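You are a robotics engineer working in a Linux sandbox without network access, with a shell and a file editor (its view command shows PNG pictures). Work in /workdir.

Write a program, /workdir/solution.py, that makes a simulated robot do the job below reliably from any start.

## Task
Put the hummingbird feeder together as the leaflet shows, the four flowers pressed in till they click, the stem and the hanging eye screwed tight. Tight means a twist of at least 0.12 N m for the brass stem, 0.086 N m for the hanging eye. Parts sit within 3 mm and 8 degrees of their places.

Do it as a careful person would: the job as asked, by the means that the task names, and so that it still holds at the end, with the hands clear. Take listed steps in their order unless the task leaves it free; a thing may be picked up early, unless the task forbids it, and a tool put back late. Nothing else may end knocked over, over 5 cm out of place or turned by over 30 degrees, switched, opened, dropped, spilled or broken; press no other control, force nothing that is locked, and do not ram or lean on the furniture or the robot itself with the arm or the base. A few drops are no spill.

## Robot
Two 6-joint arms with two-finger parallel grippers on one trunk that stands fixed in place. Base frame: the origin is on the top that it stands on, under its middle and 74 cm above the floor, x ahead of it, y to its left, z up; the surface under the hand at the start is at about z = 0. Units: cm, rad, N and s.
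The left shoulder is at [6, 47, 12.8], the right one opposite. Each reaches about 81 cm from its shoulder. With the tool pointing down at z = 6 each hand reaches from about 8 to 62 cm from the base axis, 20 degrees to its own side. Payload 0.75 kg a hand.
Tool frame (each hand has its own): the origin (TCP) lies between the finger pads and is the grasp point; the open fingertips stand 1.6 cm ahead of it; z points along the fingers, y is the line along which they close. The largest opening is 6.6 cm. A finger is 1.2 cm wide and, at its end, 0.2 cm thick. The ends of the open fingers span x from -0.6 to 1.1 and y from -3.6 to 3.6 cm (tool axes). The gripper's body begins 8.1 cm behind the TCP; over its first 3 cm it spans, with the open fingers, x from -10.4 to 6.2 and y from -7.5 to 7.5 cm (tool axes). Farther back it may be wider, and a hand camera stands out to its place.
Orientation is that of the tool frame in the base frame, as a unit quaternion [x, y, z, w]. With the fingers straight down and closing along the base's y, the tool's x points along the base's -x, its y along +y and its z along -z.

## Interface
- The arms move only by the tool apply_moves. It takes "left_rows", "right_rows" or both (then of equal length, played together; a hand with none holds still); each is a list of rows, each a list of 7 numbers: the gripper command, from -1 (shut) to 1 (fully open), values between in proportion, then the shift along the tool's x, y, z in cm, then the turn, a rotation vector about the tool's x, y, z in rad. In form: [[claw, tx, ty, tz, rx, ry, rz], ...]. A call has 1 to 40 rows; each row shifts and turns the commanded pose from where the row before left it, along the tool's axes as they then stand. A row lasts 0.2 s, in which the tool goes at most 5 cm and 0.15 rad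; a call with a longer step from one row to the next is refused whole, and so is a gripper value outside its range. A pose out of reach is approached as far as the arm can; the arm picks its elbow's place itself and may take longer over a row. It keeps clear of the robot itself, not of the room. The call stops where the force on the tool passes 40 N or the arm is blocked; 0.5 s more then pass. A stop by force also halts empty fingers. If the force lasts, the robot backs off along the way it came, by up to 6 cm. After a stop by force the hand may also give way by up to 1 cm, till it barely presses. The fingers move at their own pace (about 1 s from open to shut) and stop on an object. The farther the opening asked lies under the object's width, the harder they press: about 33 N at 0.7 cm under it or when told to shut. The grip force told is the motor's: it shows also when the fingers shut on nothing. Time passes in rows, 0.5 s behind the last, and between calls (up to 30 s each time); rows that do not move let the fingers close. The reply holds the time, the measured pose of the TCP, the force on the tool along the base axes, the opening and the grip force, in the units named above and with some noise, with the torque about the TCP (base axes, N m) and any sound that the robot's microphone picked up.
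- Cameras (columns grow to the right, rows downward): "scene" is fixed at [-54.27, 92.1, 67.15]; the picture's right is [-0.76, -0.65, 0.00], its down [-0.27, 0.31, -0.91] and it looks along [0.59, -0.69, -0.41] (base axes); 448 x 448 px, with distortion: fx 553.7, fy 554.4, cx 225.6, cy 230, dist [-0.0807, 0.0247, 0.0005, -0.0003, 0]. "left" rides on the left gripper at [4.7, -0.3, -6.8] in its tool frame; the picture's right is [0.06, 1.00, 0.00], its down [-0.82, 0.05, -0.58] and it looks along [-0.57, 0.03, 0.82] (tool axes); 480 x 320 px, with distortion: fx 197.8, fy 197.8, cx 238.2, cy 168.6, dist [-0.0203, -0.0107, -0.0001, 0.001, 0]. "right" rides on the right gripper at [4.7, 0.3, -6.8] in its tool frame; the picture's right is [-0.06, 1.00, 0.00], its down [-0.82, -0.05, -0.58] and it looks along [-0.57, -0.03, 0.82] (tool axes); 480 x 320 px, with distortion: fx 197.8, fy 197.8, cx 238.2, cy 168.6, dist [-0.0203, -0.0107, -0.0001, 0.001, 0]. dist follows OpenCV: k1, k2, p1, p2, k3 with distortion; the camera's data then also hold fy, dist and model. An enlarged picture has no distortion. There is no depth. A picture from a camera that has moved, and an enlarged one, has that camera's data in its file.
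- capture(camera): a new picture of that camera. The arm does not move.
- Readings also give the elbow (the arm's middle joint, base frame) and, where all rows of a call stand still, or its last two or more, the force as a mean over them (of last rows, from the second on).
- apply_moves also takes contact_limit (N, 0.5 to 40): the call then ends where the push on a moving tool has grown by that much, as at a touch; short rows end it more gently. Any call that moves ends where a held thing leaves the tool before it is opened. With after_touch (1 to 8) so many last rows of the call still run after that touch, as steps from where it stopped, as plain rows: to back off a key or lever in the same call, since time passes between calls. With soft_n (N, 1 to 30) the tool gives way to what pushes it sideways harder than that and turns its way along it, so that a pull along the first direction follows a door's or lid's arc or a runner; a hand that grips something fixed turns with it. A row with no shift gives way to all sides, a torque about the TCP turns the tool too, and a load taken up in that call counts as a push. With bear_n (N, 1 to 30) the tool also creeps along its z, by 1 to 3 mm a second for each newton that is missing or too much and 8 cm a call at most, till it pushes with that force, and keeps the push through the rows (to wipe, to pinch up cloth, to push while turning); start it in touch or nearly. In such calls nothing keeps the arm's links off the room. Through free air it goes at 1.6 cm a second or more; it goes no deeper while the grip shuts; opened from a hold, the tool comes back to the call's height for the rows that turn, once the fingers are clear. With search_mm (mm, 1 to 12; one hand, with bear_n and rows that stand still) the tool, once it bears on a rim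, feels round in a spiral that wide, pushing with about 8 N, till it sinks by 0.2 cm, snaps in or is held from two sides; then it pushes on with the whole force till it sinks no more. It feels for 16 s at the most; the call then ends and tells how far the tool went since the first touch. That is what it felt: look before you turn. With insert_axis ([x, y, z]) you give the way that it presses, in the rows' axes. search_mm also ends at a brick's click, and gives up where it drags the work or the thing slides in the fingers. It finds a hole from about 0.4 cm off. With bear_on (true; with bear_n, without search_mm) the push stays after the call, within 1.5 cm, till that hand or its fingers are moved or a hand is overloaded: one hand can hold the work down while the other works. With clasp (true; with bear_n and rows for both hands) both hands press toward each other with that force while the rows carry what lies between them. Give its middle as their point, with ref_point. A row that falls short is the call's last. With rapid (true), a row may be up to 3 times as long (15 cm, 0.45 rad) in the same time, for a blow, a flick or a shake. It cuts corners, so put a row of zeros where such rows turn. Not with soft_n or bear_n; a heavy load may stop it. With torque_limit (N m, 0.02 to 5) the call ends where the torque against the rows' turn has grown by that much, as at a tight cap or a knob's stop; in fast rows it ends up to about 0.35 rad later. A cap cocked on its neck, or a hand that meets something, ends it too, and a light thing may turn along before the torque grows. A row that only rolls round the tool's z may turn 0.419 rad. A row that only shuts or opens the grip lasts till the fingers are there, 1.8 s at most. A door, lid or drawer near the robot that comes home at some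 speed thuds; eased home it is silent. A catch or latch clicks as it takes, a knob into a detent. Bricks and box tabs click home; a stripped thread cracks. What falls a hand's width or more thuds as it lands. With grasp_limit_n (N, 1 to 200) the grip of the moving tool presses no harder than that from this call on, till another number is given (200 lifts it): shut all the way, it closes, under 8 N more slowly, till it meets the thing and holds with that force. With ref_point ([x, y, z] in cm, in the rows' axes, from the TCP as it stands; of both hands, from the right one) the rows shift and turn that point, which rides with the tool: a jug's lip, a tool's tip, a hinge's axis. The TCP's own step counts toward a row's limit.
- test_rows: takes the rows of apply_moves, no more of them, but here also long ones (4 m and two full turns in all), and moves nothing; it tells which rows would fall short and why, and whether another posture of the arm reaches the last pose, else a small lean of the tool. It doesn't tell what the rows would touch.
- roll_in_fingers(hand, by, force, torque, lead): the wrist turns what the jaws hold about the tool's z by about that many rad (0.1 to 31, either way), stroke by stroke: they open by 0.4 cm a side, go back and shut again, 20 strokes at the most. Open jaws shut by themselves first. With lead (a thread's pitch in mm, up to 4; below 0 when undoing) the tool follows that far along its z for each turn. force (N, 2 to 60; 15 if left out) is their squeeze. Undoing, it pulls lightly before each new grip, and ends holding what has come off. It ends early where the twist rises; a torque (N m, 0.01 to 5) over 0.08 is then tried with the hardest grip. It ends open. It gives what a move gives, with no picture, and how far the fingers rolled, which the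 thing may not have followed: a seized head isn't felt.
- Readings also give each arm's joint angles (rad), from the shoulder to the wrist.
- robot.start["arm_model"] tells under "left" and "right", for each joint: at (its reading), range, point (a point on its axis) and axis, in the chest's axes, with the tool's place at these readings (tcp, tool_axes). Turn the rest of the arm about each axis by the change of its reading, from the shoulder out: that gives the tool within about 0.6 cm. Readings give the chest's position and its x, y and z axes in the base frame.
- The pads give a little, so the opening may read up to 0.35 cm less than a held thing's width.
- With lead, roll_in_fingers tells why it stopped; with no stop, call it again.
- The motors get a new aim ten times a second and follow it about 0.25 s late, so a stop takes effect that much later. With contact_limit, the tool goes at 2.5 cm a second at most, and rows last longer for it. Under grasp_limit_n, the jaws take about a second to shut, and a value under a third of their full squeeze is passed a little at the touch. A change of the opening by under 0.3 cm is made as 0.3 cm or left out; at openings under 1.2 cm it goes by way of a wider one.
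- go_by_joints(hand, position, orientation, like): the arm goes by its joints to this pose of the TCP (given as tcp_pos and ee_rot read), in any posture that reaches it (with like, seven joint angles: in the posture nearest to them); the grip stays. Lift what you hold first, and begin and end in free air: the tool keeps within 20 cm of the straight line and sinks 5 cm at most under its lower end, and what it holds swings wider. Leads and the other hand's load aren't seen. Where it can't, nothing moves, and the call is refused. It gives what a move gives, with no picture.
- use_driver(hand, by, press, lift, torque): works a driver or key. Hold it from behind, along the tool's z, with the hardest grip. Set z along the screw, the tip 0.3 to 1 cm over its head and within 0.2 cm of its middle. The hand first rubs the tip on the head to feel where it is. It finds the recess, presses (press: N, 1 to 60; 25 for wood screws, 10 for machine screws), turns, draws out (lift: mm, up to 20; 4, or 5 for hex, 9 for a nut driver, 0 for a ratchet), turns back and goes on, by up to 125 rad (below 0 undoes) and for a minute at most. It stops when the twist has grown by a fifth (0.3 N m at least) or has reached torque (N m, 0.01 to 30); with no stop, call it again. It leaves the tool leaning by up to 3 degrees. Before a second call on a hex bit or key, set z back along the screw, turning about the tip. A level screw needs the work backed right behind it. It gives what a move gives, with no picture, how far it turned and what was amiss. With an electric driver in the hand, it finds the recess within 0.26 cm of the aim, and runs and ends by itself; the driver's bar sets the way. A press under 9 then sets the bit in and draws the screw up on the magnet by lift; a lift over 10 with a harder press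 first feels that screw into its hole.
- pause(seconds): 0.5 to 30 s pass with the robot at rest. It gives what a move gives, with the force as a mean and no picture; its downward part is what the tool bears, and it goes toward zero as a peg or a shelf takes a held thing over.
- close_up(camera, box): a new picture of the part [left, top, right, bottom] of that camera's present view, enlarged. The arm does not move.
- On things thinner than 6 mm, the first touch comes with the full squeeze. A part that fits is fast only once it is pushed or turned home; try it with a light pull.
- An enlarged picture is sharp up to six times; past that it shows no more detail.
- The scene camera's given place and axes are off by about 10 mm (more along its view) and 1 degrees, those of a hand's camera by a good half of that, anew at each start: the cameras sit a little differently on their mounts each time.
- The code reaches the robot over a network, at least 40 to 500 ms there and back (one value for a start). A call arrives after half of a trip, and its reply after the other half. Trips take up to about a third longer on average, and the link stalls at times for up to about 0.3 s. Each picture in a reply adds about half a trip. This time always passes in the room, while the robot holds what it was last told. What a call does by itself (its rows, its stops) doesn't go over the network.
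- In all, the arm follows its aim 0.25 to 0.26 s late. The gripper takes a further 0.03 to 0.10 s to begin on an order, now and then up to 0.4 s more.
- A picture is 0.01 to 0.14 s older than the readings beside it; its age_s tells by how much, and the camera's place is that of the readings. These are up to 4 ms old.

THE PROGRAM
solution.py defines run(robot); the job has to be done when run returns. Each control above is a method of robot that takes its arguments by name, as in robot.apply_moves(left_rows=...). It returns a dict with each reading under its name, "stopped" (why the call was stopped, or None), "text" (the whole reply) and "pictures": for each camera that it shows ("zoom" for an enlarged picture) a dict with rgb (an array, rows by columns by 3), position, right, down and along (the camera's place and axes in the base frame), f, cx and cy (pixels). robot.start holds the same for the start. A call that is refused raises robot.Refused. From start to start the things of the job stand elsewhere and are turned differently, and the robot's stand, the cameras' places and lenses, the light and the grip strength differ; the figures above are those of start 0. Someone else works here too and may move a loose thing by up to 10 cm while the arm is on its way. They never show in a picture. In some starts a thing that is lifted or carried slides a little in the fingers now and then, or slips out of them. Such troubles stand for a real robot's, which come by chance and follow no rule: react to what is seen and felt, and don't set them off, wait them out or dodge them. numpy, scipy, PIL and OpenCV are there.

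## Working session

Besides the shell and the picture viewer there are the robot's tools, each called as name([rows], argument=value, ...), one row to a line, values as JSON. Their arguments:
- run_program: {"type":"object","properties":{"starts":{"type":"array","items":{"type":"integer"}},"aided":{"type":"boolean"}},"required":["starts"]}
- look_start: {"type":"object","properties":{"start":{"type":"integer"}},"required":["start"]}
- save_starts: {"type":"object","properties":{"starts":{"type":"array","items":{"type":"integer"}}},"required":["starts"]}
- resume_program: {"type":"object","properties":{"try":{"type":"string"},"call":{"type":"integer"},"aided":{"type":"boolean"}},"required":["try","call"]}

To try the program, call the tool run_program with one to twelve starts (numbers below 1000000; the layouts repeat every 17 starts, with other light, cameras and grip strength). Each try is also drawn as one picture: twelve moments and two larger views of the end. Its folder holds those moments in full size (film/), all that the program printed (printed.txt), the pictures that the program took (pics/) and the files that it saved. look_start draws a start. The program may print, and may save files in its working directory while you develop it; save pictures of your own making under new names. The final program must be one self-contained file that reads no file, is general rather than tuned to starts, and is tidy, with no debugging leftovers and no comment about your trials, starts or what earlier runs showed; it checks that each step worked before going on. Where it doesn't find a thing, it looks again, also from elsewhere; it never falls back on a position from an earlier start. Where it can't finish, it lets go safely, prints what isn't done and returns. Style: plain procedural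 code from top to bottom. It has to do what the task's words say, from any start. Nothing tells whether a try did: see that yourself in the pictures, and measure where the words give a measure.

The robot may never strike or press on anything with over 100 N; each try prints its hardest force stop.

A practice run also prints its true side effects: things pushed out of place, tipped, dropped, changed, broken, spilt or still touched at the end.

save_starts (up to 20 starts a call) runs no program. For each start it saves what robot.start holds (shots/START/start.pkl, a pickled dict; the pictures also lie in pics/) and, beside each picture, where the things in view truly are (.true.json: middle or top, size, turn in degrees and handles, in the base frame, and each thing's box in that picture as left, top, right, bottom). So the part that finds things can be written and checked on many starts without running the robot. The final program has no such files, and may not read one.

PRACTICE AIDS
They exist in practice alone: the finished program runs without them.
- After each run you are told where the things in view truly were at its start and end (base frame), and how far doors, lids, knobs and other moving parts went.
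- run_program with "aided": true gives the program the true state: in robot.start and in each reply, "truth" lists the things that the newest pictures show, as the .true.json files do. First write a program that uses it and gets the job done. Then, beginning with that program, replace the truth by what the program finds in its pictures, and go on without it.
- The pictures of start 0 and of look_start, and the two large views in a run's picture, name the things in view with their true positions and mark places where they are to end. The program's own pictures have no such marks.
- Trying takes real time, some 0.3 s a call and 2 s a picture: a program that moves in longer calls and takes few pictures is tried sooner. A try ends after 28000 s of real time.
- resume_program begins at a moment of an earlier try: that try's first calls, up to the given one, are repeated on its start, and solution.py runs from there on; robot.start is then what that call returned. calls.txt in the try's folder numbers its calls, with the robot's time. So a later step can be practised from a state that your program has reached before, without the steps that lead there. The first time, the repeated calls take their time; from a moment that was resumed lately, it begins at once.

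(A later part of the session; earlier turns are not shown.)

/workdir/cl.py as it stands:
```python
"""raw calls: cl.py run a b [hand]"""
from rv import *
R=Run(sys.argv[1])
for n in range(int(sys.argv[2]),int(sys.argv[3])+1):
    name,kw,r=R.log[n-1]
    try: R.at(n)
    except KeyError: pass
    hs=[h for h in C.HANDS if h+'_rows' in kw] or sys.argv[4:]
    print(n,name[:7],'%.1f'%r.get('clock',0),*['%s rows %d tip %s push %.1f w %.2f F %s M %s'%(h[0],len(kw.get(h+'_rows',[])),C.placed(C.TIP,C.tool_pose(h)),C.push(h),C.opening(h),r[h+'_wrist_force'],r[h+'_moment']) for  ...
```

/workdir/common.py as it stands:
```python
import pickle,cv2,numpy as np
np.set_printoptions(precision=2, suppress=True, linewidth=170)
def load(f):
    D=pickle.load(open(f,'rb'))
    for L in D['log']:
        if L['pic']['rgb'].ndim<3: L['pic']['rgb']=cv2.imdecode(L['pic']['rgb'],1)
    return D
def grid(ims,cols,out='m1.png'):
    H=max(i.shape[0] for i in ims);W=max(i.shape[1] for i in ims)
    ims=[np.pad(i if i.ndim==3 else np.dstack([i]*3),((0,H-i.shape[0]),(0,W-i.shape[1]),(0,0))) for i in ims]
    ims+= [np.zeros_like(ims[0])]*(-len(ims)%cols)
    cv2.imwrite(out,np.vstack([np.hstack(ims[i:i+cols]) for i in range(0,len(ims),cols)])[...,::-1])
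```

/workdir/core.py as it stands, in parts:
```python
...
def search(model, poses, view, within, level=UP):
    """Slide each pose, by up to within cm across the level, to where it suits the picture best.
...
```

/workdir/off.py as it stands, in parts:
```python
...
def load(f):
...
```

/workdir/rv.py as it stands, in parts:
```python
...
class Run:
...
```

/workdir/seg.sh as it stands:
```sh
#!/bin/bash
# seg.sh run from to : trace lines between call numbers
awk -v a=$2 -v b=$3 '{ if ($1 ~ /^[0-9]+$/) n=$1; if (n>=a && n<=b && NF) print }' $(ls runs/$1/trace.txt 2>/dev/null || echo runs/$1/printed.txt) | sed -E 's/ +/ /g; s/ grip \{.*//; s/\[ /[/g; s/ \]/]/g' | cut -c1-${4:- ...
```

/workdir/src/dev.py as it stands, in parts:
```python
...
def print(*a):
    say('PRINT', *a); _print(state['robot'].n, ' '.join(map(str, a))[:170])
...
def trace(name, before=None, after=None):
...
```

run_program(starts=[0,14,15,1,3,11], aided=true)

```text
start 0: the program ran to its end; ended at 2482 s after 1478 calls; force stops 0; side effects: none; picture: runs/035_start0/film.png
truly, at the start (base frame, cm): nectar dish middle [32.3, 7.9, 3.0], turned 132.0 degrees; feeder cover middle [31.5, 34.2, 1.4], turned -57.0 degrees; ant moat middle [14.0, 7.8, 1.0], turned -138.0 degrees; feeder flower middle [30.0, -29.6, 1.1], turned 136.0 degrees; feeder flower middle [13.5, -4.1, 1.1], turned -121.0 degrees; feeder flower middle [35.8, -8.6, 1.1], turned 147.0 degrees; feeder flower middle [38.1, -19.8, 1.1], turned -6.0 degrees; brass stem middle [29.3, -11.5, 7.3], turned 90.0 degrees; hanging eye middle [18.0, -27.6, 0.7], turned -154.0 degrees; small drying block middle [26.5, -15.5, 1.3], turned -90.0 degrees; feeder leaflet middle [62.8, 7.6, 13.3], turned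 -89.0 degrees
truly, at the end (base frame, cm): nectar dish middle [17.0, 0.4, 3.0], turned -163.0 degrees; feeder cover middle [17.0, 0.4, 3.4], turned -99.0 degrees; ant moat middle [17.1, 0.4, 14.3], turned 61.0 degrees; feeder flower middle [21.7, -0.4, 3.4], turned -73.0 degrees; feeder flower middle [17.7, 5.0, 3.4], turned 74.0 degrees; feeder flower middle [12.4, 1.1, 3.4], turned 179.0 degrees; feeder flower middle [16.3, -4.3, 3.4], turned 25.0 degrees; brass stem middle [17.0, 0.4, 10.5], turned 165.0 degrees; hanging eye middle [17.0, 0.4, 17.5], turned -27.0 degrees; small drying block middle [26.7, -15.8, 1.3], turned -90.0 degrees
57 Setback: the flower is not where it was
1478 The feeder is put together.
1478 calls 1478 real 3910 cpu 129 clock 2481.5

start 14: the program ran to its end; ended at 2273 s after 1453 calls; force stops 0; side effects: none; picture: runs/035_start14/film.png
truly, at the start (base frame, cm): nectar dish middle [27.0, 7.7, 3.0], turned -91.0 degrees; feeder cover middle [26.9, 34.7, 1.4], turned 40.0 degrees; ant moat middle [40.7, -12.8, 1.0], turned 109.0 degrees; feeder flower middle [5.5, -17.0, 1.1], turned -92.0 degrees; feeder flower middle [2.5, -23.5, 1.1], turned 142.0 degrees; feeder flower middle [22.0, -2.4, 1.3], turned -162.0 degrees; feeder flower middle [34.5, -23.5, 1.1], turned -4.0 degrees; brass stem middle [25.1, -11.3, 7.3], turned 88.0 degrees; hanging eye middle [27.3, -4.2, 1.1], turned 53.0 degrees; feeder leaflet middle [57.8, -2.7, 13.3], turned -88.0 degrees; small drying block middle [22.2, -15.2, 1.3], turned -92.0 degrees
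truly, at the end (base frame, cm): nectar dish middle [16.4, 2.2, 3.0], turned -28.0 degrees; feeder cover middle [16.4, 2.2, 3.4], turned 8.0 degrees; ant moat middle [16.4, 2.2, 14.3], turned -144.0 degrees; feeder flower middle [11.8, 1.5, 3.4], turned -140.0 degrees; feeder flower middle [17.1, -2.5, 3.4], turned 154.0 degrees; feeder flower middle [15.8, 6.8, 3.4], turned -91.0 degrees; feeder flower middle [21.1, 2.8, 3.4], turned 130.0 degrees; brass stem middle [16.4, 2.2, 10.5], turned 105.0 degrees; hanging eye middle [16.4, 2.2, 17.5], turned 150.0 degrees; small drying block middle [22.2, -15.3, 1.3], turned -92.0 degrees
165 While lifting: the dish is not to be seen in the fingers
1453 The feeder is put together.
1453 calls 1453 real 4023 cpu 103 clock 2272.9

start 15: the program ran to its end; ended at 1815 s after 1236 calls; force stops 0; side effects: none; picture: runs/035_start15/film.png
truly, at the start (base frame, cm): nectar dish middle [32.2, 6.5, 3.0], turned -84.0 degrees; feeder cover middle [24.5, 30.3, 1.4], turned 146.0 degrees; ant moat middle [45.0, -20.5, 1.0], turned 124.0 degrees; feeder flower middle [7.1, -18.1, 1.1], turned -81.0 degrees; feeder flower middle [33.0, -5.9, 1.1], turned 166.0 degrees; feeder flower middle [45.1, -1.4, 1.1], turned -83.0 degrees; feeder flower middle [10.5, -5.1, 1.1], turned -167.0 degrees; brass stem middle [29.3, -16.5, 7.3], turned 90.0 degrees; hanging eye middle [18.9, 6.6, 0.7], turned 105.0 degrees; small drying block middle [26.5, -20.5, 1.3], turned -90.0 degrees; feeder leaflet middle [61.2, -4.6, 13.3], turned -87.0 degrees
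truly, at the end (base frame, cm): nectar dish middle [22.7, 0.1, 3.0], turned -45.0 degrees; feeder cover middle [22.7, 0.1, 3.4], turned 172.0 degrees; ant moat middle [22.7, 0.1, 14.3], turned -157.0 degrees; feeder flower middle [22.0, -4.6, 3.4], turned -74.0 degrees; feeder flower middle [18.0, 0.8, 3.4], turned 9.0 degrees; feeder flower middle [27.3, -0.6, 3.4], turned -53.0 degrees; feeder flower middle [23.4, 4.7, 3.4], turned 80.0 degrees; brass stem middle [22.7, 0.1, 10.5], turned -172.0 degrees; hanging eye middle [22.7, 0.1, 17.5], turned 128.0 degrees; small drying block middle [26.6, -20.4, 1.3], turned -90.0 degrees
1236 The feeder is put together.
1236 calls 1236 real 3280 cpu 80 clock 1814.9

start 1: the program ran to its end; ended at 1702 s after 1199 calls; force stops 0; side effects: none; picture: runs/035_start1/film.png
truly, at the start (base frame, cm): nectar dish middle [22.9, -6.8, 3.0], turned 40.0 degrees; feeder cover middle [23.4, 26.4, 1.4], turned 143.0 degrees; ant moat middle [39.9, -22.1, 1.0], turned -90.0 degrees; feeder flower middle [41.9, -15.5, 1.1], turned -153.0 degrees; feeder flower middle [39.6, -38.4, 1.1], turned -109.0 degrees; feeder flower middle [49.8, -28.4, 1.1], turned -20.0 degrees; brass stem middle [29.4, -30.5, 7.3], turned 97.0 degrees; hanging eye middle [39.8, -9.4, 0.7], turned -58.0 degrees; small drying block middle [27.1, -34.9, 1.3], turned -83.0 degrees
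truly, at the end (base frame, cm): nectar dish middle [17.2, 0.0, 3.0], turned -78.0 degrees; feeder cover middle [17.2, 0.1, 3.5], turned 168.0 degrees; ant moat middle [17.1, 0.1, 14.3], turned 33.0 degrees; feeder flower middle [21.8, -0.9, 3.4], turned -152.0 degrees; feeder flower middle [12.6, 1.0, 3.4], turned 72.0 degrees; feeder flower middle [16.3, -4.5, 3.4], turned -45.0 degrees; feeder flower middle [18.1, 4.7, 3.4], turned 12.0 degrees; brass stem middle [17.2, 0.0, 10.5], turned -134.0 degrees; hanging eye middle [17.2, 0.0, 17.5], turned -95.0 degrees; small drying block middle [27.2, -34.8, 1.3], turned -83.0 degrees
1199 The feeder is put together.
1199 calls 1199 real 3077 cpu 71 clock 1701.8

start 3: the program ran to its end; ended at 1523 s after 1087 calls; force stops 0; side effects: none; picture: runs/035_start3/film.png
truly, at the start (base frame, cm): nectar dish middle [23.5, 5.5, 3.0], turned -93.0 degrees; feeder cover middle [23.2, 34.6, 1.4], turned -171.0 degrees; ant moat middle [9.2, -27.4, 1.0], turned -17.0 degrees; feeder flower middle [16.0, -15.4, 1.1], turned 33.0 degrees; feeder flower middle [21.1, -37.4, 1.1], turned 41.0 degrees; feeder flower middle [17.9, -28.0, 1.1], turned 112.0 degrees; feeder flower middle [10.0, -7.8, 1.1], turned -168.0 degrees; brass stem middle [30.5, -17.4, 7.3], turned 87.0 degrees; hanging eye middle [37.1, -22.7, 0.7], turned -11.0 degrees; small drying block middle [27.5, -21.2, 1.3], turned -93.0 degrees; feeder leaflet middle [60.2, 13.3, 13.3], turned -87.0 degrees
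truly, at the end (base frame, cm): nectar dish middle [19.8, -1.0, 3.0], turned -17.0 degrees; feeder cover middle [19.8, -1.0, 3.4], turned 172.0 degrees; ant moat middle [19.7, -1.0, 14.3], turned 69.0 degrees; feeder flower middle [19.1, -5.7, 3.4], turned 47.0 degrees; feeder flower middle [24.4, -1.7, 3.4], turned 176.0 degrees; feeder flower middle [15.1, -0.3, 3.4], turned 35.0 degrees; feeder flower middle [20.5, 3.7, 3.4], turned 87.0 degrees; brass stem middle [19.8, -1.0, 10.5], turned -157.0 degrees; hanging eye middle [19.8, -1.0, 17.5], turned -83.0 degrees; small drying block middle [27.5, -21.2, 1.3], turned -93.0 degrees; feeder leaflet middle [60.2, 13.3, 13.3], turned -87.0 degrees
1087 The feeder is put together.
1087 calls 1087 real 2753 cpu 68 clock 1522.8

start 11: the program ran to its end; ended at 2186 s after 1464 calls; force stops 1, the hardest at 40 N; side effects: none; picture: runs/035_start11/film.png
truly, at the start (base frame, cm): nectar dish middle [14.1, 6.0, 3.0], turned -6.0 degrees; feeder cover middle [31.2, 39.2, 1.4], turned -97.0 degrees; ant moat middle [27.7, 17.2, 1.0], turned -164.0 degrees; feeder flower middle [30.9, -1.1, 1.1], turned 76.0 degrees; feeder flower middle [32.6, -21.2, 1.1], turned 167.0 degrees; feeder flower middle [41.4, -7.5, 1.1], turned -51.0 degrees; feeder flower middle [11.2, -19.3, 1.1], turned 74.0 degrees; brass stem middle [26.2, -13.1, 7.3], turned 94.0 degrees; hanging eye middle [20.0, -25.1, 2.3], turned -175.0 degrees; feeder leaflet middle [56.2, 3.5, 13.3], turned -91.0 degrees; small drying block middle [23.7, -17.3, 1.3], turned -86.0 degrees
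truly, at the end (base frame, cm): feeder cover middle [18.2, -1.1, 3.4], turned -95.0 degrees; ant moat middle [18.2, -1.1, 14.3], turned -34.0 degrees; feeder flower middle [13.5, -0.7, 3.4], turned 90.0 degrees; feeder flower middle [18.5, 3.6, 3.4], turned -122.0 degrees; feeder flower middle [22.8, -1.5, 3.4], turned -50.0 degrees; feeder flower middle [17.8, -5.8, 3.4], turned 90.0 degrees; hanging eye middle [18.2, -1.0, 17.5], turned 101.0 degrees; small drying block middle [23.8, -18.0, 1.3], turned -84.0 degrees; feeder leaflet middle [56.2, 3.5, 13.3], turned -91.0 degrees
920 Setback: the right arm was stopped: stopped in row 2 (left hand): the force on the tool passed its limit at 40 N (the readings are from after the stop); the commanded pos
1464 The feeder is put together.
1464 calls 1464 real 3748 cpu 96 clock 2185.5
```

```bash
cd /workdir && ls runs | tail -7 && ls runs/035_start11 && ./seg.sh 035_start11 860 935 150; echo; ./seg.sh 035_start14 145 190 150
```

```text
034_start7
035_start0
035_start1
035_start11
035_start14
035_start15
035_start3
calls.txt
film
film.png
log.pkl
pics
printed.txt
solution.py
trace.txt
 861 1329 identify: right 1.58 eye [37.78 -28.17 2.08] t1 | true t0 err [0.48 0.13 -0.12]
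 864 1332 sight_standing: 0.74 eye [37.75 -28.16 2.06] t2 | true t0 err [0.45 0.14 -0.14]
 874 1344 sink: True gap 0.05 R tip [37.65 -28.11 0.32] push 2.1 w 3.94
 878 1346 sight_held: 0.75 eye [38.21 -27.89 4.42] t5 | true t4 err [0.41 0.11 -0.08] held [0.12 -0. 1.7] ax [0.04 -0.]
 878 1346 take: R tip [38.22 -27.77 2.43] push -3.9 w 1.77 True skew -0.04 foot [0.12 -0. 1.7]
 878 1346 enter eye
 882 1358 sight_feeder: 0.59 cover [18.88 -0.37 3.33] t0 | true t0 err [0.28 0.03 -0.17] lean [0. -0.]
 882 1358 hold_feeder =====
 900 1393 sink: False gap 1.59 L tip [22.49 3.23 3.58] push 18.6 w 0.00
 903 1394 sight_held: 0.74 eye [17.08 0.1 21.05] t0 | true t3 err [0.48 -0.1 0.05] held [0.11 0.04 1.75] ax [0.04 -0.]
 903 1394 sight_feeder: 0.61 cover [18.82 -0.59 3.38] t1 | true t0 err [0.22 0.01 -0.02] lean [0.01 -0.]
 903 1394 aim: move [1.99 -0.21 -2.77] true [2.14 -0.24 -2.5]
 920 1414 stopped: stopped in row 2 (left hand): the force on the tool passed its limit at 40 N (the readings
 920 1416 PRINT Setback: the right arm was stopped: stopped in row 2 (left hand): the force on the tool passed its limit at 40 N (the readings are fro
 920 1416 free_hands =====
 925 1428 sight_held: 0.64 eye [18.99 -0.88 22.41] t1 | true t0 err [0.49 0.02 0.01] held [0.11 0.02 1.8] ax [0.04 0.]
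 925 1428 put_down eye

 145 343 put_down: eye [39.68 -29.32 2.15] t0 | true t0 err [0.08 0.88 -0.05]
 145 343 take dish
 151 360 identify: left 1.16 dish [27.22 7.54 2.94] t2 | true t0 err [0.22 -0.16 -0.06]
 153 362 sight_standing: 0.53 dish [27.22 7.54 3.05] t2 | true t0 err [0.22 -0.16 0.05]
 162 373 sink: True gap -0.19 L tip [27.19 7.68 2.31] push 1.2 w 4.36
 165 376 PRINT While lifting: the dish is not to be seen in the fingers
 178 391 sink: True gap 0.03 L tip [27.21 7.77 2.33] push 1.6 w 1.69
 185 400 identify: left 1.14 dish [27.27 7.66 2.97] t2 | true t0 err [0.17 -0.24 -0.03]
 187 403 sight_standing: 0.52 dish [27.26 7.67 3.07] t2 | true t0 err [0.16 -0.23 0.07]
```

```bash
cd /workdir && for s in 0 14 15 1 3 11; do echo "== $s"; awk '/tighten_eye/{f=1} f&&/roll:/{printf "%s ", $7}' runs/035_start$s/trace.txt; echo; grep -c "heard: snap" runs/035_start$s/trace.txt; grep "heard" runs/035_start$s/trace.txt | grep -v snap | cut -c1-100; grep "in_line" runs/035_start$s/trace.txt | tr -s ' ' | tr '\n' ';'; echo; done
```

```text
== 0
0.25 0.25 0.25 
4
 732 1348 in_line: True;1132 2000 in_line: False;1158 2031 in_line: True;
== 14
0.13 0.19 0.17 0.20 0.23 0.25 
4
 619 1042 in_line: True; 973 1637 in_line: False;1000 1669 in_line: True;
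== 15
0.14 0.11 0.13 0.21 0.14 0.13 0.17 0.14 0.14 0.04 0.12 0.14 0.08 0.09 0.10 0.15 
4
 501 764 in_line: False; 519 784 in_line: False; 536 803 in_line: True; 917 1402 in_line: True;
== 1
0.13 0.18 0.21 0.25 0.26 
4
 491 721 in_line: True; 836 1254 in_line: True;
== 3
0.14 0.16 0.20 0.19 0.24 0.25 
4
 429 624 in_line: True; 748 1119 in_line: True;
== 11
0.12 0.17 0.16 0.23 0.25 0.29 
4
 538 820 in_line: True;1064 1685 in_line: True;
```

```bash
cd /workdir && python3 cl.py 035_start11 900 921 -b | sed -E 's/ +/ /g; s/\[ /[/g; s/ \]/]/g' | cut -c1-235
```

```text
900 apply_m 1393.3 l rows 2 tip [22.49 3.23 3.58] push 18.6 w 0.00 F [-7.8, 13.3, 21.5] M [-0.08, -0.27, 0.11] r rows 0 tip [17.26 0.1 19.64] push -0.5 w 1.77 F [-1.1, -3.1, -1.1] M [0.01, -0.01, -0.04] 
901 apply_m 1394.3 l rows 0 tip [22.51 3.2 3.58] push 18.1 w 0.00 F [-7.1, 12.5, 20.8] M [-0.1, -0.17, 0.08] r rows 2 tip [17.27 0.11 19.11] push 3.6 w 1.77 F [5.4, 22.6, 8.2] M [-0.26, 0.14, 0.08] 
902 capture 0.0 
903 close_u 0.0 
904 apply_m 1397.1 l rows 0 tip [22.56 3.15 3.59] push 17.8 w 0.00 F [-5.4, 10.0, 20.1] M [-0.08, -0.06, 0.06] r rows 3 tip [18.83 -0.73 17.95] push 2.3 w 1.77 F [5.1, 21.5, 6.2] M [-0.3, 0.0, -0.04] 
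905 apply_m 1398.6 l rows 0 tip [22.57 3.13 3.59] push 18.9 w 0.00 F [-5.2, 9.1, 21.1] M [-0.07, -0.08, 0.01] r rows 4 tip [19.32 -1.04 17.69] push 1.3 w 1.77 F [4.5, 21.5, 5.1] M [-0.31, 0.0, -0.03] 
906 apply_m 1400.0 l rows 0 tip [22.58 3.11 3.59] push 17.1 w 0.00 F [-3.9, 7.8, 19.0] M [-0.06, -0.08, -0.02] r rows 4 tip [18.99 -0.77 18.63] push -0.1 w 1.77 F [2.9, 13.8, 2.8] M [-0.3, -0.01, -0.04] 
907 apply_m 1401.5 l rows 0 tip [22.58 3.1 3.59] push 18.3 w 0.00 F [-4.1, 7.8, 20.2] M [-0.11, -0.03, -0.02] r rows 4 tip [19.17 -0.71 18.51] push 2.4 w 1.77 F [4.6, 20.2, 6.3] M [-0.29, -0.01, 0.01] 
908 apply_m 1402.9 l rows 0 tip [22.58 3.1 3.58] push 17.6 w 0.00 F [-4.3, 6.7, 19.5] M [-0.03, -0.01, -0.04] r rows 4 tip [19.03 -0.88 18.54] push -0.2 w 1.77 F [1.3, 11.7, 2.2] M [-0.27, 0.0, -0.06] 
909 apply_m 1404.0 l rows 0 tip [22.58 3.09 3.58] push 18.0 w 0.00 F [-2.9, 7.9, 19.8] M [-0.07, -0.02, -0.02] r rows 2 tip [19.04 -0.79 18.5] push 2.0 w 1.77 F [1.3, 5.3, 3.0] M [-0.07, -0.08, 0.06] 
910 apply_m 1405.1 l rows 0 tip [22.59 3.08 3.58] push 17.5 w 0.00 F [-3.2, 7.8, 19.3] M [-0.05, -0.05, -0.03] r rows 2 tip [19.06 -0.81 18.46] push 1.3 w 1.77 F [-0.5, -0.2, 1.3] M [-0.04, -0.04, 0.0] 
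911 apply_m 1406.1 l rows 0 tip [22.59 3.07 3.58] push 19.1 w 0.00 F [-4.0, 6.5, 20.9] M [-0.06, 0.01, -0.01] r rows 2 tip [19.05 -0.84 18.45] push -0.5 w 1.77 F [-3.3, -8.2, -2.5] M [0.28, -0.08, -0.03] 
912 apply_m 1407.2 l rows 0 tip [22.6 3.06 3.58] push 17.9 w 0.00 F [-1.9, 6.5, 19.5] M [-0.06, -0.01, -0.06] r rows 2 tip [19.07 -0.76 18.43] push 3.7 w 1.77 F [0.6, 2.5, 4.6] M [-0.24, 0.05, -0.04] 
913 apply_m 1408.2 l rows 0 tip [22.6 3.06 3.58] push 18.1 w 0.00 F [-2.9, 6.2, 19.7] M [-0.06, -0.03, -0.02] r rows 2 tip [19.05 -0.77 18.19] push 3.9 w 1.77 F [-0.4, 0.9, 3.9] M [0.04, -0.04, 0.02] 
914 apply_m 1409.3 l rows 0 tip [22.6 3.05 3.58] push 19.1 w 0.00 F [-3.0, 5.0, 20.6] M [-0.06, 0.01, -0.05] r rows 2 tip [19.05 -0.77 17.82] push 1.5 w 1.77 F [-0.8, -3.3, 0.6] M [0.17, -0.06, -0.01] 
915 apply_m 1410.3 l rows 0 tip [22.61 3.04 3.6] push 17.9 w 0.00 F [-4.1, 5.0, 19.4] M [-0.08, 0.01, -0.05] r rows 2 tip [19.07 -0.81 17.67] push 4.4 w 1.77 F [1.2, 3.2, 5.5] M [-0.26, 0.07, -0.01] 
916 apply_m 1411.4 l rows 0 tip [22.62 3.04 3.6] push 17.9 w 0.00 F [-1.9, 6.1, 19.4] M [-0.03, -0.01, -0.05] r rows 2 tip [19.04 -0.79 17.21] push 0.4 w 1.77 F [-2.7, -7.0, -1.0] M [0.18, -0.02, -0.06] 
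917 apply_m 1412.4 l rows 0 tip [22.62 3.03 3.6] push 18.7 w 0.00 F [-1.6, 4.3, 20.0] M [-0.07, 0.05, -0.05] r rows 2 tip [19.04 -0.79 16.73] push -2.3 w 1.77 F [-4.3, -14.6, -4.8] M [0.28, -0.02, 0.01] 
918 apply_m 1413.5 l rows 0 tip [22.62 3.03 3.6] push 18.8 w 0.00 F [-1.5, 4.1, 19.9] M [-0.1, 0.01, -0.07] r rows 2 tip [19.03 -0.82 16.68] push 0.2 w 1.77 F [-1.6, -8.7, -0.4] M [-0.21, 0.09, 0.0] 
919 apply_m 1414.5 l rows 0 tip [22.63 3.02 3.6] push 18.5 w 0.00 F [-2.4, 4.6, 20.0] M [-0.06, 0.08, -0.05] r rows 2 tip [19.07 -0.76 16.45] push 1.2 w 1.77 F [-2.0, -4.8, 1.1] M [-0.24, 0.08, 0.0] 
920 apply_m 1415.6 l rows 0 tip [22.53 2.95 3.62] push 1.1 w 0.00 F [2.3, -3.6, 0.6] M [0.06, 0.09, -0.18] r rows 2 tip [19.12 -0.77 16.22] push 3.5 w 1.77 F [1.5, 4.6, 3.7] M [0.16, -0.09, 0.05] stopped in row 2 (left hand): the force
921 apply_m 1417.5 l rows 6 tip [23. 4.56 9.82] push -7.6 w 0.00 F [-1.2, -0.5, -8.4] M [-0.15, -0.19, 0.26] r rows 0 tip [19.11 -0.77 16.22] push 1.2 w 1.77 F [1.2, 4.0, 1.8] M [-0.05, -0.01, -0.03] 
```

```bash
cd /workdir && ./seg.sh 035_start15 1130 1240 150; ./seg.sh 035_start15 470 540 150
```

```text
1134 1682 sink: True gap 0.02 L tip [21.87 0.68 15.7] push 3.8 w 3.96
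1138 1691 roll: q5 1.56 Mz 0.06 L tip [21.92 0.51 15.52] push 10.6 w 1.80 other 15
1145 1697 sight_standing: 0.74 eye [21.87 0.54 17.41] t1 | true t0 err [-0.13 0.14 -0.09]
1149 1702 sink: True gap 0.05 L tip [21.89 0.66 15.67] push 3.2 w 4.00
1155 1706 stopped: stopped in row 3 (left hand): the torque grew by the amount asked; the commanded pose is n
1155 1708 roll: q5 -1.27 Mz -0.16 L tip [21.93 0.57 15.61] push 8.6 w 1.80 other 3
1166 1717 sight_standing: 0.69 eye [21.89 0.72 17.41] t1 | true t0 err [-0.11 0.12 -0.09]
1177 1729 sink: True gap 0.01 L tip [21.75 0.66 15.62] push 0.6 w 4.00
1180 1731 stopped: stopped in row 2 (left hand): the torque grew by the amount asked; the commanded pose is n
1180 1732 roll: q5 -1.22 Mz -0.16 L tip [21.82 0.7 15.54] push 2.8 w 1.80 other 2
1188 1739 tighten_eye =====
1190 1741 bear: 22 R tip [18.68 -2.71 3.26] push 19.4 w 0.00
1191 1742 bear: 22 R tip [18.71 -2.66 3.26] push 21.5 w 0.00
1194 1743 sight_standing: 0.65 eye [22.08 1. 17.48] t1 | true t0 err [-0.12 0.1 -0.02]
1207 1758 sink: True gap -0.12 L tip [21.97 0.99 15.56] push -4.4 w 4.00
1209 1761 roll: q5 -1.19 Mz 0.14 L tip [22.02 1.02 15.56] push 1.5 w 1.80 other 20
1210 1762 roll: q5 -1.10 Mz 0.11 L tip [22.03 1.04 15.55] push 1.2 w 1.80 other 20
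1211 1764 roll: q5 -1.01 Mz 0.13 L tip [22.05 1.06 15.54] push 1.4 w 1.80 other 20
1212 1765 roll: q5 -0.92 Mz 0.21 L tip [22.08 1.07 15.53] push 1.3 w 1.79 other 21
1213 1767 roll: q5 -0.83 Mz 0.14 L tip [22.09 1.08 15.53] push 1.0 w 1.79 other 19
1214 1768 roll: q5 -0.74 Mz 0.13 L tip [22.11 1.05 15.52] push 1.5 w 1.80 other 20
1215 1770 roll: q5 -0.65 Mz 0.17 L tip [22.12 1.06 15.52] push 0.4 w 1.83 other 21
1216 1771 roll: q5 -0.56 Mz 0.14 L tip [22.14 1.07 15.52] push 0.7 w 1.85 other 20
1217 1772 roll: q5 -0.47 Mz 0.14 L tip [22.17 1.08 15.52] push 2.6 w 1.86 other 21
1218 1774 roll: q5 -0.38 Mz 0.04 L tip [22.2 1.1 15.52] push 0.7 w 1.85 other 21
1219 1775 roll: q5 -0.28 Mz 0.12 L tip [22.23 1.14 15.53] push 2.6 w 1.81 other 21
1220 1777 roll: q5 -0.20 Mz 0.14 L tip [22.27 1.16 15.54] push 2.3 w 1.80 other 21
1221 1778 roll: q5 -0.11 Mz 0.08 L tip [22.29 1.18 15.56] push 1.0 w 1.74 other 21
1222 1780 roll: q5 -0.02 Mz 0.09 L tip [22.35 1.17 15.59] push 1.9 w 1.71 other 21
1223 1781 roll: q5 0.07 Mz 0.10 L tip [22.4 1.18 15.6] push 3.2 w 1.71 other 21
1224 1783 roll: q5 0.16 Mz 0.15 L tip [22.5 1.23 15.6] push 2.3 w 1.65 other 22
1232 1804 free_hands =====
1236 1815 PRINT The feeder is put together.
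 470 719 sight_feeder: 0.62 cover [21.41 1.22 3.09] t1 | true t0 err [-0.09 0.32 -0.41] lean [-0. 0.02]
 470 719 hold_feeder =====
 490 753 sink: False gap 1.49 L tip [24.49 5.43 3.48] push 18.4 w 0.00
 492 754 sight_held: 0.73 stem [19.9 0.43 13.16] t0 | true t1 err [-0.1 0.33 -0.44] held [0.29 -0.03 6.97] ax [-0.03 0.01]
 492 754 sight_feeder: 0.58 cover [21.34 1.07 3.22] t0 | true t0 err [-0.06 0.27 -0.28] lean [-0. 0.]
 492 754 aim: move [1.62 0.03 -1.79] true [1.56 0.07 -2.]
 500 764 sink: False gap 0.81 R tip [21.57 1.24 10.4] push 11.2 w 1.33
 501 764 sight_held: 0.68 stem [21.38 1.17 10.7] t1 | true t0 err [-0.12 0.37 -0.4] held [0.29 -0.05 6.95] ax [-0.04 0.01]
 501 764 sight_feeder: 0.47 cover [21.83 0.98 3.01] t0 | true t0 err [0.33 0.28 -0.49] lean [0.01 -0.]
 501 764 in_line: False
 504 767 sight_held: 0.73 stem [19.86 0.44 13.61] t1 | true t0 err [-0.14 0.44 -0.39] held [0.28 -0.1 6.95] ax [-0.03 0.01]
 504 767 sight_feeder: 0.55 cover [21.38 0.97 3.2] t0 | true t0 err [-0.12 0.27 -0.3] lean [-0. -0.]
 504 767 aim: move [1.56 -0.12 -2.26] true [1.66 0.03 -2.4]
 518 784 sink: False gap 0.85 R tip [21.55 1.08 10.4] push 12.3 w 1.33
 519 784 sight_held: 0.70 stem [21.4 1.01 10.7] t1 | true t0 err [-0.1 0.31 -0.4] held [0.35 -0.03 6.95] ax [-0.04 0.01]
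 519 784 sight_feeder: 0.38 cover [21.89 0.89 3.14] t0 | true t0 err [0.39 0.29 -0.26] lean [0.01 -0.01]
 519 784 in_line: False
 522 788 sight_held: 0.72 stem [20.06 0.29 13.58] t1 | true t1 err [-0.14 0.39 -0.42] held [0.31 -0.03 6.94] ax [-0.04 0.]
 522 788 sight_feeder: 0.60 cover [21.37 0.75 3.2] t0 | true t0 err [-0.03 0.35 -0.3] lean [-0. 0.01]
 522 788 aim: move [1.3 -0.08 -2.23] true [1.3 -0.03 -2.4]
 535 803 sink: False gap 0.86 R tip [21.66 0.95 10.4] push 13.0 w 1.33
 536 803 sight_held: 0.70 stem [21.47 0.89 10.72] t1 | true t0 err [-0.13 0.39 -0.38] held [0.35 -0.06 6.94] ax [-0.05 0.01]
 536 803 sight_feeder: 0.42 cover [21.73 0.73 3.17] t0 | true t0 err [0.23 0.33 -0.33] lean [0. -0.]
 536 803 in_line: True
 536 803 screw_down =====
 537 814 roll: q5 2.23 Mz 0.06 R tip [21.55 1.11 10.21] push 14.4 w 1.34 other 17
```

```bash
cd /workdir && python3 rv.py 035_start15 492 501 519 1194 && cat > q1.py <<'E'
from rv import *
R=Run(sys.argv[1]); last=''
for n in range(int(sys.argv[2]),min(int(sys.argv[3]),len(R.log))+1):
    name,kw,r=R.log[n-1]
    if r.get('truth') and r['pictures']:
        t=' | '.join('%s %s t%s y%s'%(t['name'].split()[-1],np.round(t['centre'],2),t.get('tilt'),t.get('yaw')) for t in r['truth'] if any(k in t['name'] for k in sys.argv[4:]))
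        if t!=last and t: print(n,t); last=t
E
python3 q1.py 035_start15 1100 1240 cover stem eye; python3 q1.py 035_start11 500 1100 block
```

```text
1104 cover [22.   0.4  3.5] t0 y-178.0 | stem [22.   0.4 10.5] t0 y-139.0 | eye [22.   0.4 17.6] t0 y176.0
1125 cover [22.   0.4  3.5] t0 y-178.0 | stem [22.   0.4 10.5] t0 y-139.0 | eye [22.   0.4 17.5] t0 y-4.0
1144 cover [22.   0.4  3.5] t0 y-178.0 | stem [22.   0.4 10.5] t0 y-139.0 | eye [22.   0.4 17.5] t0 y177.0
1165 cover [22.   0.6  3.5] t0 y-178.0 | stem [22.1  0.6 10.5] t0 y-148.0 | eye [22.   0.6 17.5] t0 y161.0
1193 cover [22.3  0.8  3.4] t0 y-179.0 | stem [22.3  0.9 10.5] t0 y-153.0 | eye [22.2  0.8 17.5] t0 y158.0
1194 cover [22.3  0.8  3.4] t0 y-179.0 | stem [22.3  0.9 10.5] t0 y-153.0 | eye [22.2  0.9 17.5] t0 y158.0
520 block [ 23.7 -17.3   1.3] t0 y-86.0
738 block [ 23.7 -17.5   1.3] t0 y-86.0
759 block [ 23.8 -17.5   1.3] t0 y-86.0
902 block [ 23.8 -17.6   1.3] t0 y-85.0
925 block [ 23.8 -17.9   1.3] t0 y-85.0
```

View /workdir/m1.png

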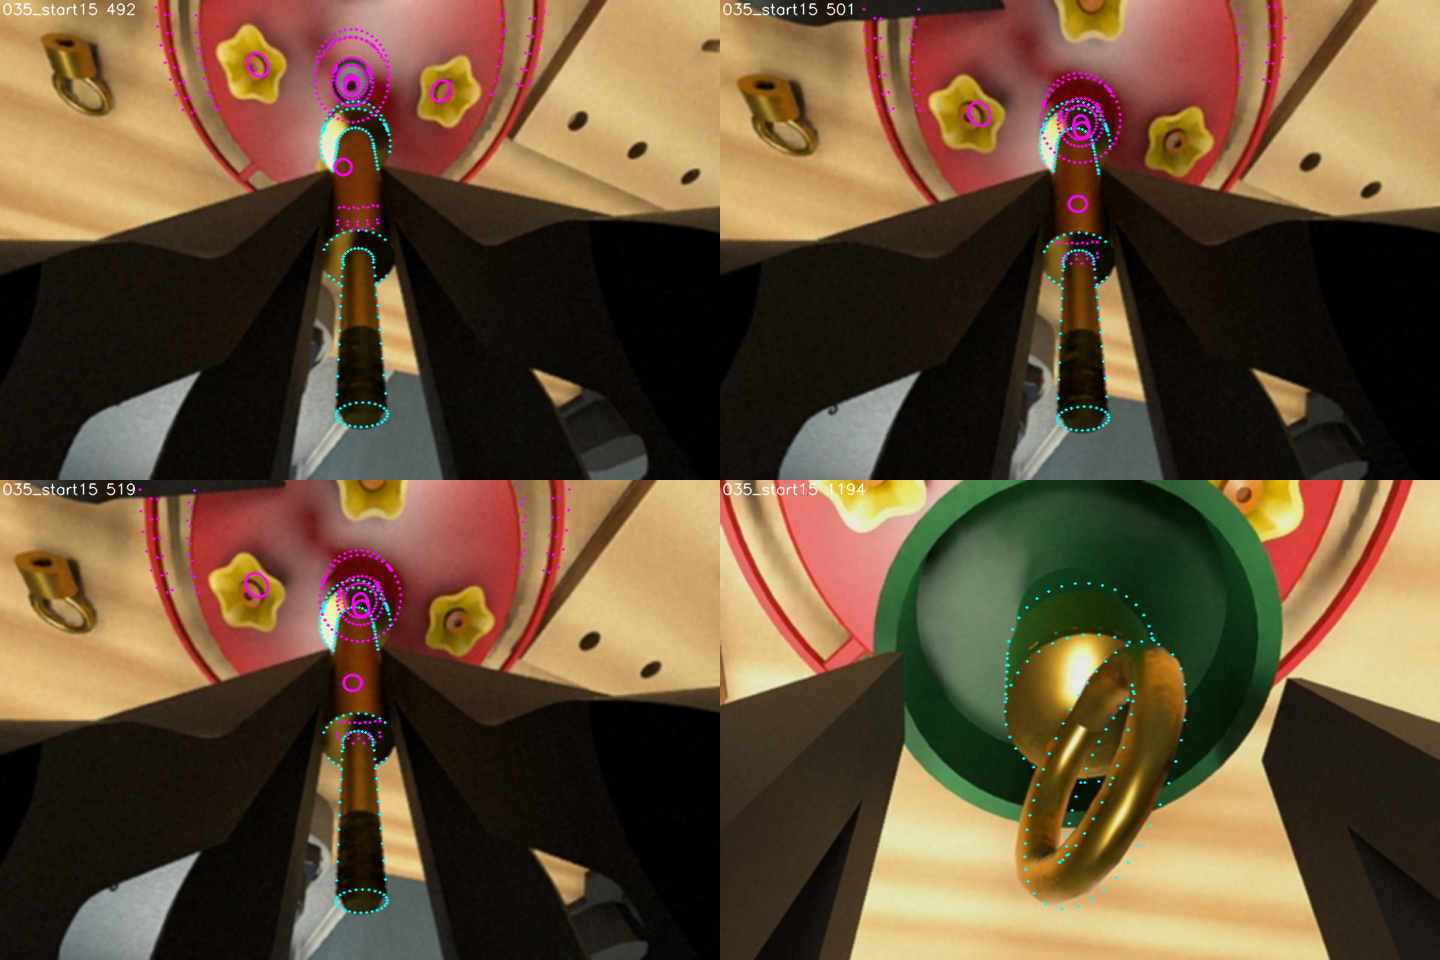

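```bash
cd /workdir && cat > q4.py <<'E'
from rv import *
import re
for name in sys.argv[1:]:
    R=Run(name); T=open('runs/%s/trace.txt'%name).read().splitlines()
    marks={int(l.split()[0]):l.split()[2][:9] for l in T if re.search('tighten_|fit_moat|torque grew',l)}
    out=[]; last=None
    for n,(nm,kw,r) in enumerate(R.log,1):
        if n in marks: out.append('<%s>'%marks[n])
        if r.get('truth') and r['pictures'] and out:
            y={k:t['yaw'] for t in r['truth'] for k in('dish','cover','stem','eye') if k in t['name'] and (k!='eye' or t['centre'][2]>17)}
            if 'cover' in y and 'stem' in y:
                w=lambda a:(a+180)%360-180
                t='c%d d%s s%d'%(y['cover'],'%d'%w(y['dish']-y['cover']) if 'dish' in y else '?',w(y['stem']-y['cover']))+(' e%d'%w(y['eye']-y['stem']) if 'eye' in y and any('stop' in o for o in out[-3:]+out[:0]) or 'eye' in y and '<tighten_e>' in out else '')
                key=re.sub(r' d\S+','',t)
                if key!=last: out.append('['+t+']'); last=key
    print(name,'grip',max(r.get('left_grasp_force',0) for _,_,r in R.log),' '.join(out))
E
python3 q4.py 035_start{0,14,15,1,3,11}; for s in 0 14 15 1 3 11; do awk '/enter (stem|eye)/{f=1} /screw_down/{f=0} f&&/(sink: .*w 1\.[2-9]|in_line)/{printf "%s %s %s| ", $3,$4,$6}' runs/035_start$s/trace.txt; echo; done; ./seg.sh 035_start0 1105 1160 | grep -v bear; ./seg.sh 035_start14 945 1002
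```

```text
035_start0 grip 33.8 <stopped:> [c-86 d-63 s-68] <stopped:> <tighten_s> [c-86 d-64 s-69] [c-87 d-64 s-68] <fit_moat> [c-89 d-64 s-78] [c-90 d-64 s-78] [c-91 d-63 s-77] [c-90 d-64 s-78] [c-91 d-64 s-78] [c-93 d-63 s-77] [c-94 d-64 s-77] [c-93 d-64 s-78] [c-94 d-64 s-78] [c-94 d-64 s-77] [c-95 d-64 s-78] [c-96 d-64 s-78] [c-96 d-64 s-77] [c-97 d-64 s-77] [c-96 d-64 s-78] <stopped:> [c-97 d-64 s-89 e172] <stopped:> <tighten_e> [c-98 d-64 s-92 e173]
035_start14 grip 34.1 <stopped:> [c18 d-36 s139] <stopped:> <tighten_s> [c18 d-37 s135] <fit_moat> [c16 d-37 s121] [c15 d-37 s121] [c14 d-37 s121] [c13 d-37 s121] [c12 d-36 s122] [c11 d-36 s122] [c11 d-37 s121] [c11 d-36 s122] [c11 d-37 s121] [c10 d-36 s136] <stopped:> [c10 d-36 s117 e52] <stopped:> <tighten_e> [c10 d-36 s110 e58]
035_start15 grip 21.1 <stopped:> [c-170 d143 s46] <stopped:> <tighten_s> [c-170 d143 s45] [c-171 d143 s46] <fit_moat> [c-171 d143 s38] [c-172 d144 s39] [c-172 d143 s38] [c-174 d144 s39] [c-175 d143 s38] [c-176 d144 s39] [c-176 d143 s38] [c-176 d144 s39] [c-176 d143 s38] [c-178 d144 s39] <stopped:> [c-178 d144 s30 e-51] <stopped:> <tighten_e> [c-179 d143 s26 e-49]
035_start1 grip 33.4 <stopped:> [c-165 d113 s84] <stopped:> <tighten_s> [c-166 d114 s90] <fit_moat> [c-167 d113 s77] [c-169 d114 s78] [c-173 d113 s78] [c-175 d113 s78] [c-177 d114 s78] [c-177 d113 s77] [c-178 d113 s78] [c-179 d113 s78] [c178 d113 s78] [c178 d113 s77] [c176 d114 s78] [c175 d113 s77] [c170 d114 s78] [c169 d113 s143] <stopped:> [c169 d113 s72 e50] <stopped:> <tighten_e> [c169 d113 s67 e51]
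035_start3 grip 34.0 <stopped:> [c-177 d171 s67] <stopped:> <tighten_s> [c-177 d171 s65] [c-178 d171 s66] <fit_moat> [c-179 d172 s56] [c180 d171 s56] [c178 d171 s56] [c177 d171 s56] [c176 d171 s56] [c175 d172 s56] [c175 d171 s55] [c173 d171 s56] [c174 d171 s56] <stopped:> [c173 d172 s51 e86] <stopped:> <tighten_e> [c172 d171 s47 e85]
035_start11 grip 32.7 <stopped:> [c-84 d121 s-28] <stopped:> <tighten_s> [c-83 d120 s-32] [c-84 d121 s-32] <fit_moat> [c-88 d121 s-40] [c-87 d120 s-41] [c-88 d120 s-41] [c-90 d121 s-41] [c-92 d121 s-41] [c-93 d121 s-40] [c-93 d121 s-41] [c-92 d120 s-41] [c-93 d120 s-41] [c-93 d120 s-42] <stopped:> [c-93 d120 s-47 e-85] <stopped:> <tighten_e> [c-95 d121 s-51 e-86]
sink: False 0.73| in_line: True | sink: False 0.95| in_line: False | sink: False 0.69| in_line: True | 
sink: False 1.22| in_line: True | sink: False 1.22| in_line: False | sink: False 1.43| in_line: True | 
sink: False 0.81| in_line: False | sink: False 0.85| in_line: False | sink: False 0.86| in_line: True | sink: False 0.99| in_line: True | 
sink: False 0.71| in_line: True | sink: False 0.99| in_line: True | 
sink: False 0.83| in_line: True | sink: False 1.01| in_line: True | 
sink: False 0.92| in_line: True | sink: False 0.99| sink: False 1.07| in_line: True | 
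1109 1975 sink: False gap 1.53 L tip [21.89 4.42 3.52] push 15.2 w 0.00
1112 1976 sight_held: 0.74 eye [16.61 0.95 21.12] t1 | true t1 err [0.61 0.45 -0.38] held [0.24 0.07 1.85] ax [0.01 0.]
1112 1976 sight_feeder: 0.67 cover [18.13 0.75 3.17] t1 | true t0 err [0.63 0.25 -0.23] lean [0. 0.02]
1112 1976 aim: move [1.52 0.39 -3.05] true [1.45 0.37 -3.1]
1130 2000 sink: False gap 0.95 R tip [18.25 0.98 15.87] push 11.2 w 1.74
1132 2000 sight_held: 0.67 eye [18.25 1.05 17.72] t2 | true t0 err [0.65 0.45 -0.38] held [0.28 -0.01 1.86] ax [0.01 0.]
1132 2000 sight_feeder: 0.56 cover [18.13 0.71 3.31] t0 | true t0 err [0.63 0.21 -0.19] lean [0. 0.]
1132 2000 in_line: False
1136 2004 sight_held: 0.73 eye [16.69 1.2 20.6] t0 | true t0 err [0.59 0.4 -0.3] held [0.21 0.05 1.8] ax [0.01 0.]
1136 2004 sight_feeder: 0.57 cover [18.21 0.7 3.44] t1 | true t0 err [0.71 0.3 -0.06] lean [0. 0.01]
1136 2004 aim: move [1.55 0.07 -2.26] true [1.46 -0.04 -2.6]
1156 2031 sink: False gap 0.69 R tip [18.37 0.84 15.83] push 12.1 w 1.74
1158 2031 sight_held: 0.69 eye [18.18 0.88 17.73] t1 | true t0 err [0.58 0.38 -0.37] held [0.1 0.05 1.8] ax [0.01 0.01]
1158 2031 sight_feeder: 0.65 cover [18.17 0.62 3.19] t1 | true t0 err [0.67 0.22 -0.31] lean [0.01 0.02]
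1158 2031 in_line: True
1158 2031 screw_down =====
1159 2040 roll: q5 1.57 Mz 0.06 R tip [18.21 0.97 15.72] push 17.9 w 1.74 other 14
 950 1613 sink: False gap 1.59 L tip [19.41 6.84 3.58] push 17.3 w 0.00
 953 1614 sight_held: 0.68 eye [15.36 2.68 20.86] t1 | true t1 err [0.36 -0.12 0.06] held [0.22 0.05 2.33] ax [0.02 0.01]
 953 1614 sight_feeder: 0.65 cover [16.93 2.5 3.31] t1 | true t0 err [0.03 -0.1 -0.09] lean [0.01 0.]
 953 1614 aim: move [1.74 0.2 -2.65] true [1.9 0.22 -2.4]
 971 1637 sink: False gap 1.22 R tip [17.14 2.41 16.76] push 13.7 w 1.78
 973 1637 sight_held: 0.73 eye [17.14 2.43 18.02] t1 | true t0 err [0.34 -0.17 -0.08] held [0.25 -0.03 2.44] ax [0.02 0.02]
 973 1637 sight_feeder: 0.51 cover [16.87 2.33 3.44] t1 | true t0 err [0.07 -0.17 -0.06] lean [-0.01 -0.01]
 973 1637 in_line: False
 977 1641 sight_held: 0.78 eye [15.55 2.77 21.14] t2 | true t1 err [0.25 -0.13 -0.06] held [0.16 0.01 2.45] ax [0.03 0.01]
 977 1641 sight_feeder: 0.64 cover [16.88 2.32 3.32] t1 | true t0 err [0.08 -0.08 -0.08] lean [0.01 0.01]
 977 1641 aim: move [1.51 -0.06 -2.92] true [1.57 -0.16 -2.8]
 998 1669 sink: False gap 1.43 R tip [17.09 2.42 17.1] push 17.1 w 1.76
1000 1669 sight_held: 0.71 eye [17.05 2.4 17.93] t1 | true t0 err [0.25 -0.1 -0.17] held [0.21 0.01 2.87] ax [0.03 0.02]
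1000 1669 sight_feeder: 0.63 cover [16.84 2.3 3.42] t1 | true t0 err [0.14 -0.1 -0.08] lean [0.01 0.01]
1000 1669 in_line: True
1000 1669 screw_down =====
1001 1677 roll: q5 1.62 Mz 0.06 R tip [16.97 2.46 17.01] push 12.2 w 1.76 other 19
```

```bash
cd /workdir && python3 rv.py 035_start0 1112 1132 035_start14 953 973; python3 - <<'E'
import pickle,glob
for f in sorted(glob.glob('/workdir/runs/03[2-5]*/log.pkl')):
    L=pickle.load(open(f,'rb'))['log']; print(f.split('/')[3][4:].replace('start',''),'%.0f/%.0f'%tuple(max(r.get(h+'_grasp_force',0) for _,_,r in L) for h in('left','right')),end='; ')
E
```

```text
12 32/0; 13 34/33; 9 34/0; 10 34/34; 12 32/32; 13 33/34; 15 21/21; 8 26/0; 9 34/34; 0 34/34; 14 34/34; 15 21/21; 16 26/26; 2 25/25; 7 34/34; 0 34/34; 1 33/34; 11 33/33; 14 34/34; 15 21/21; 3 34/34; 
```

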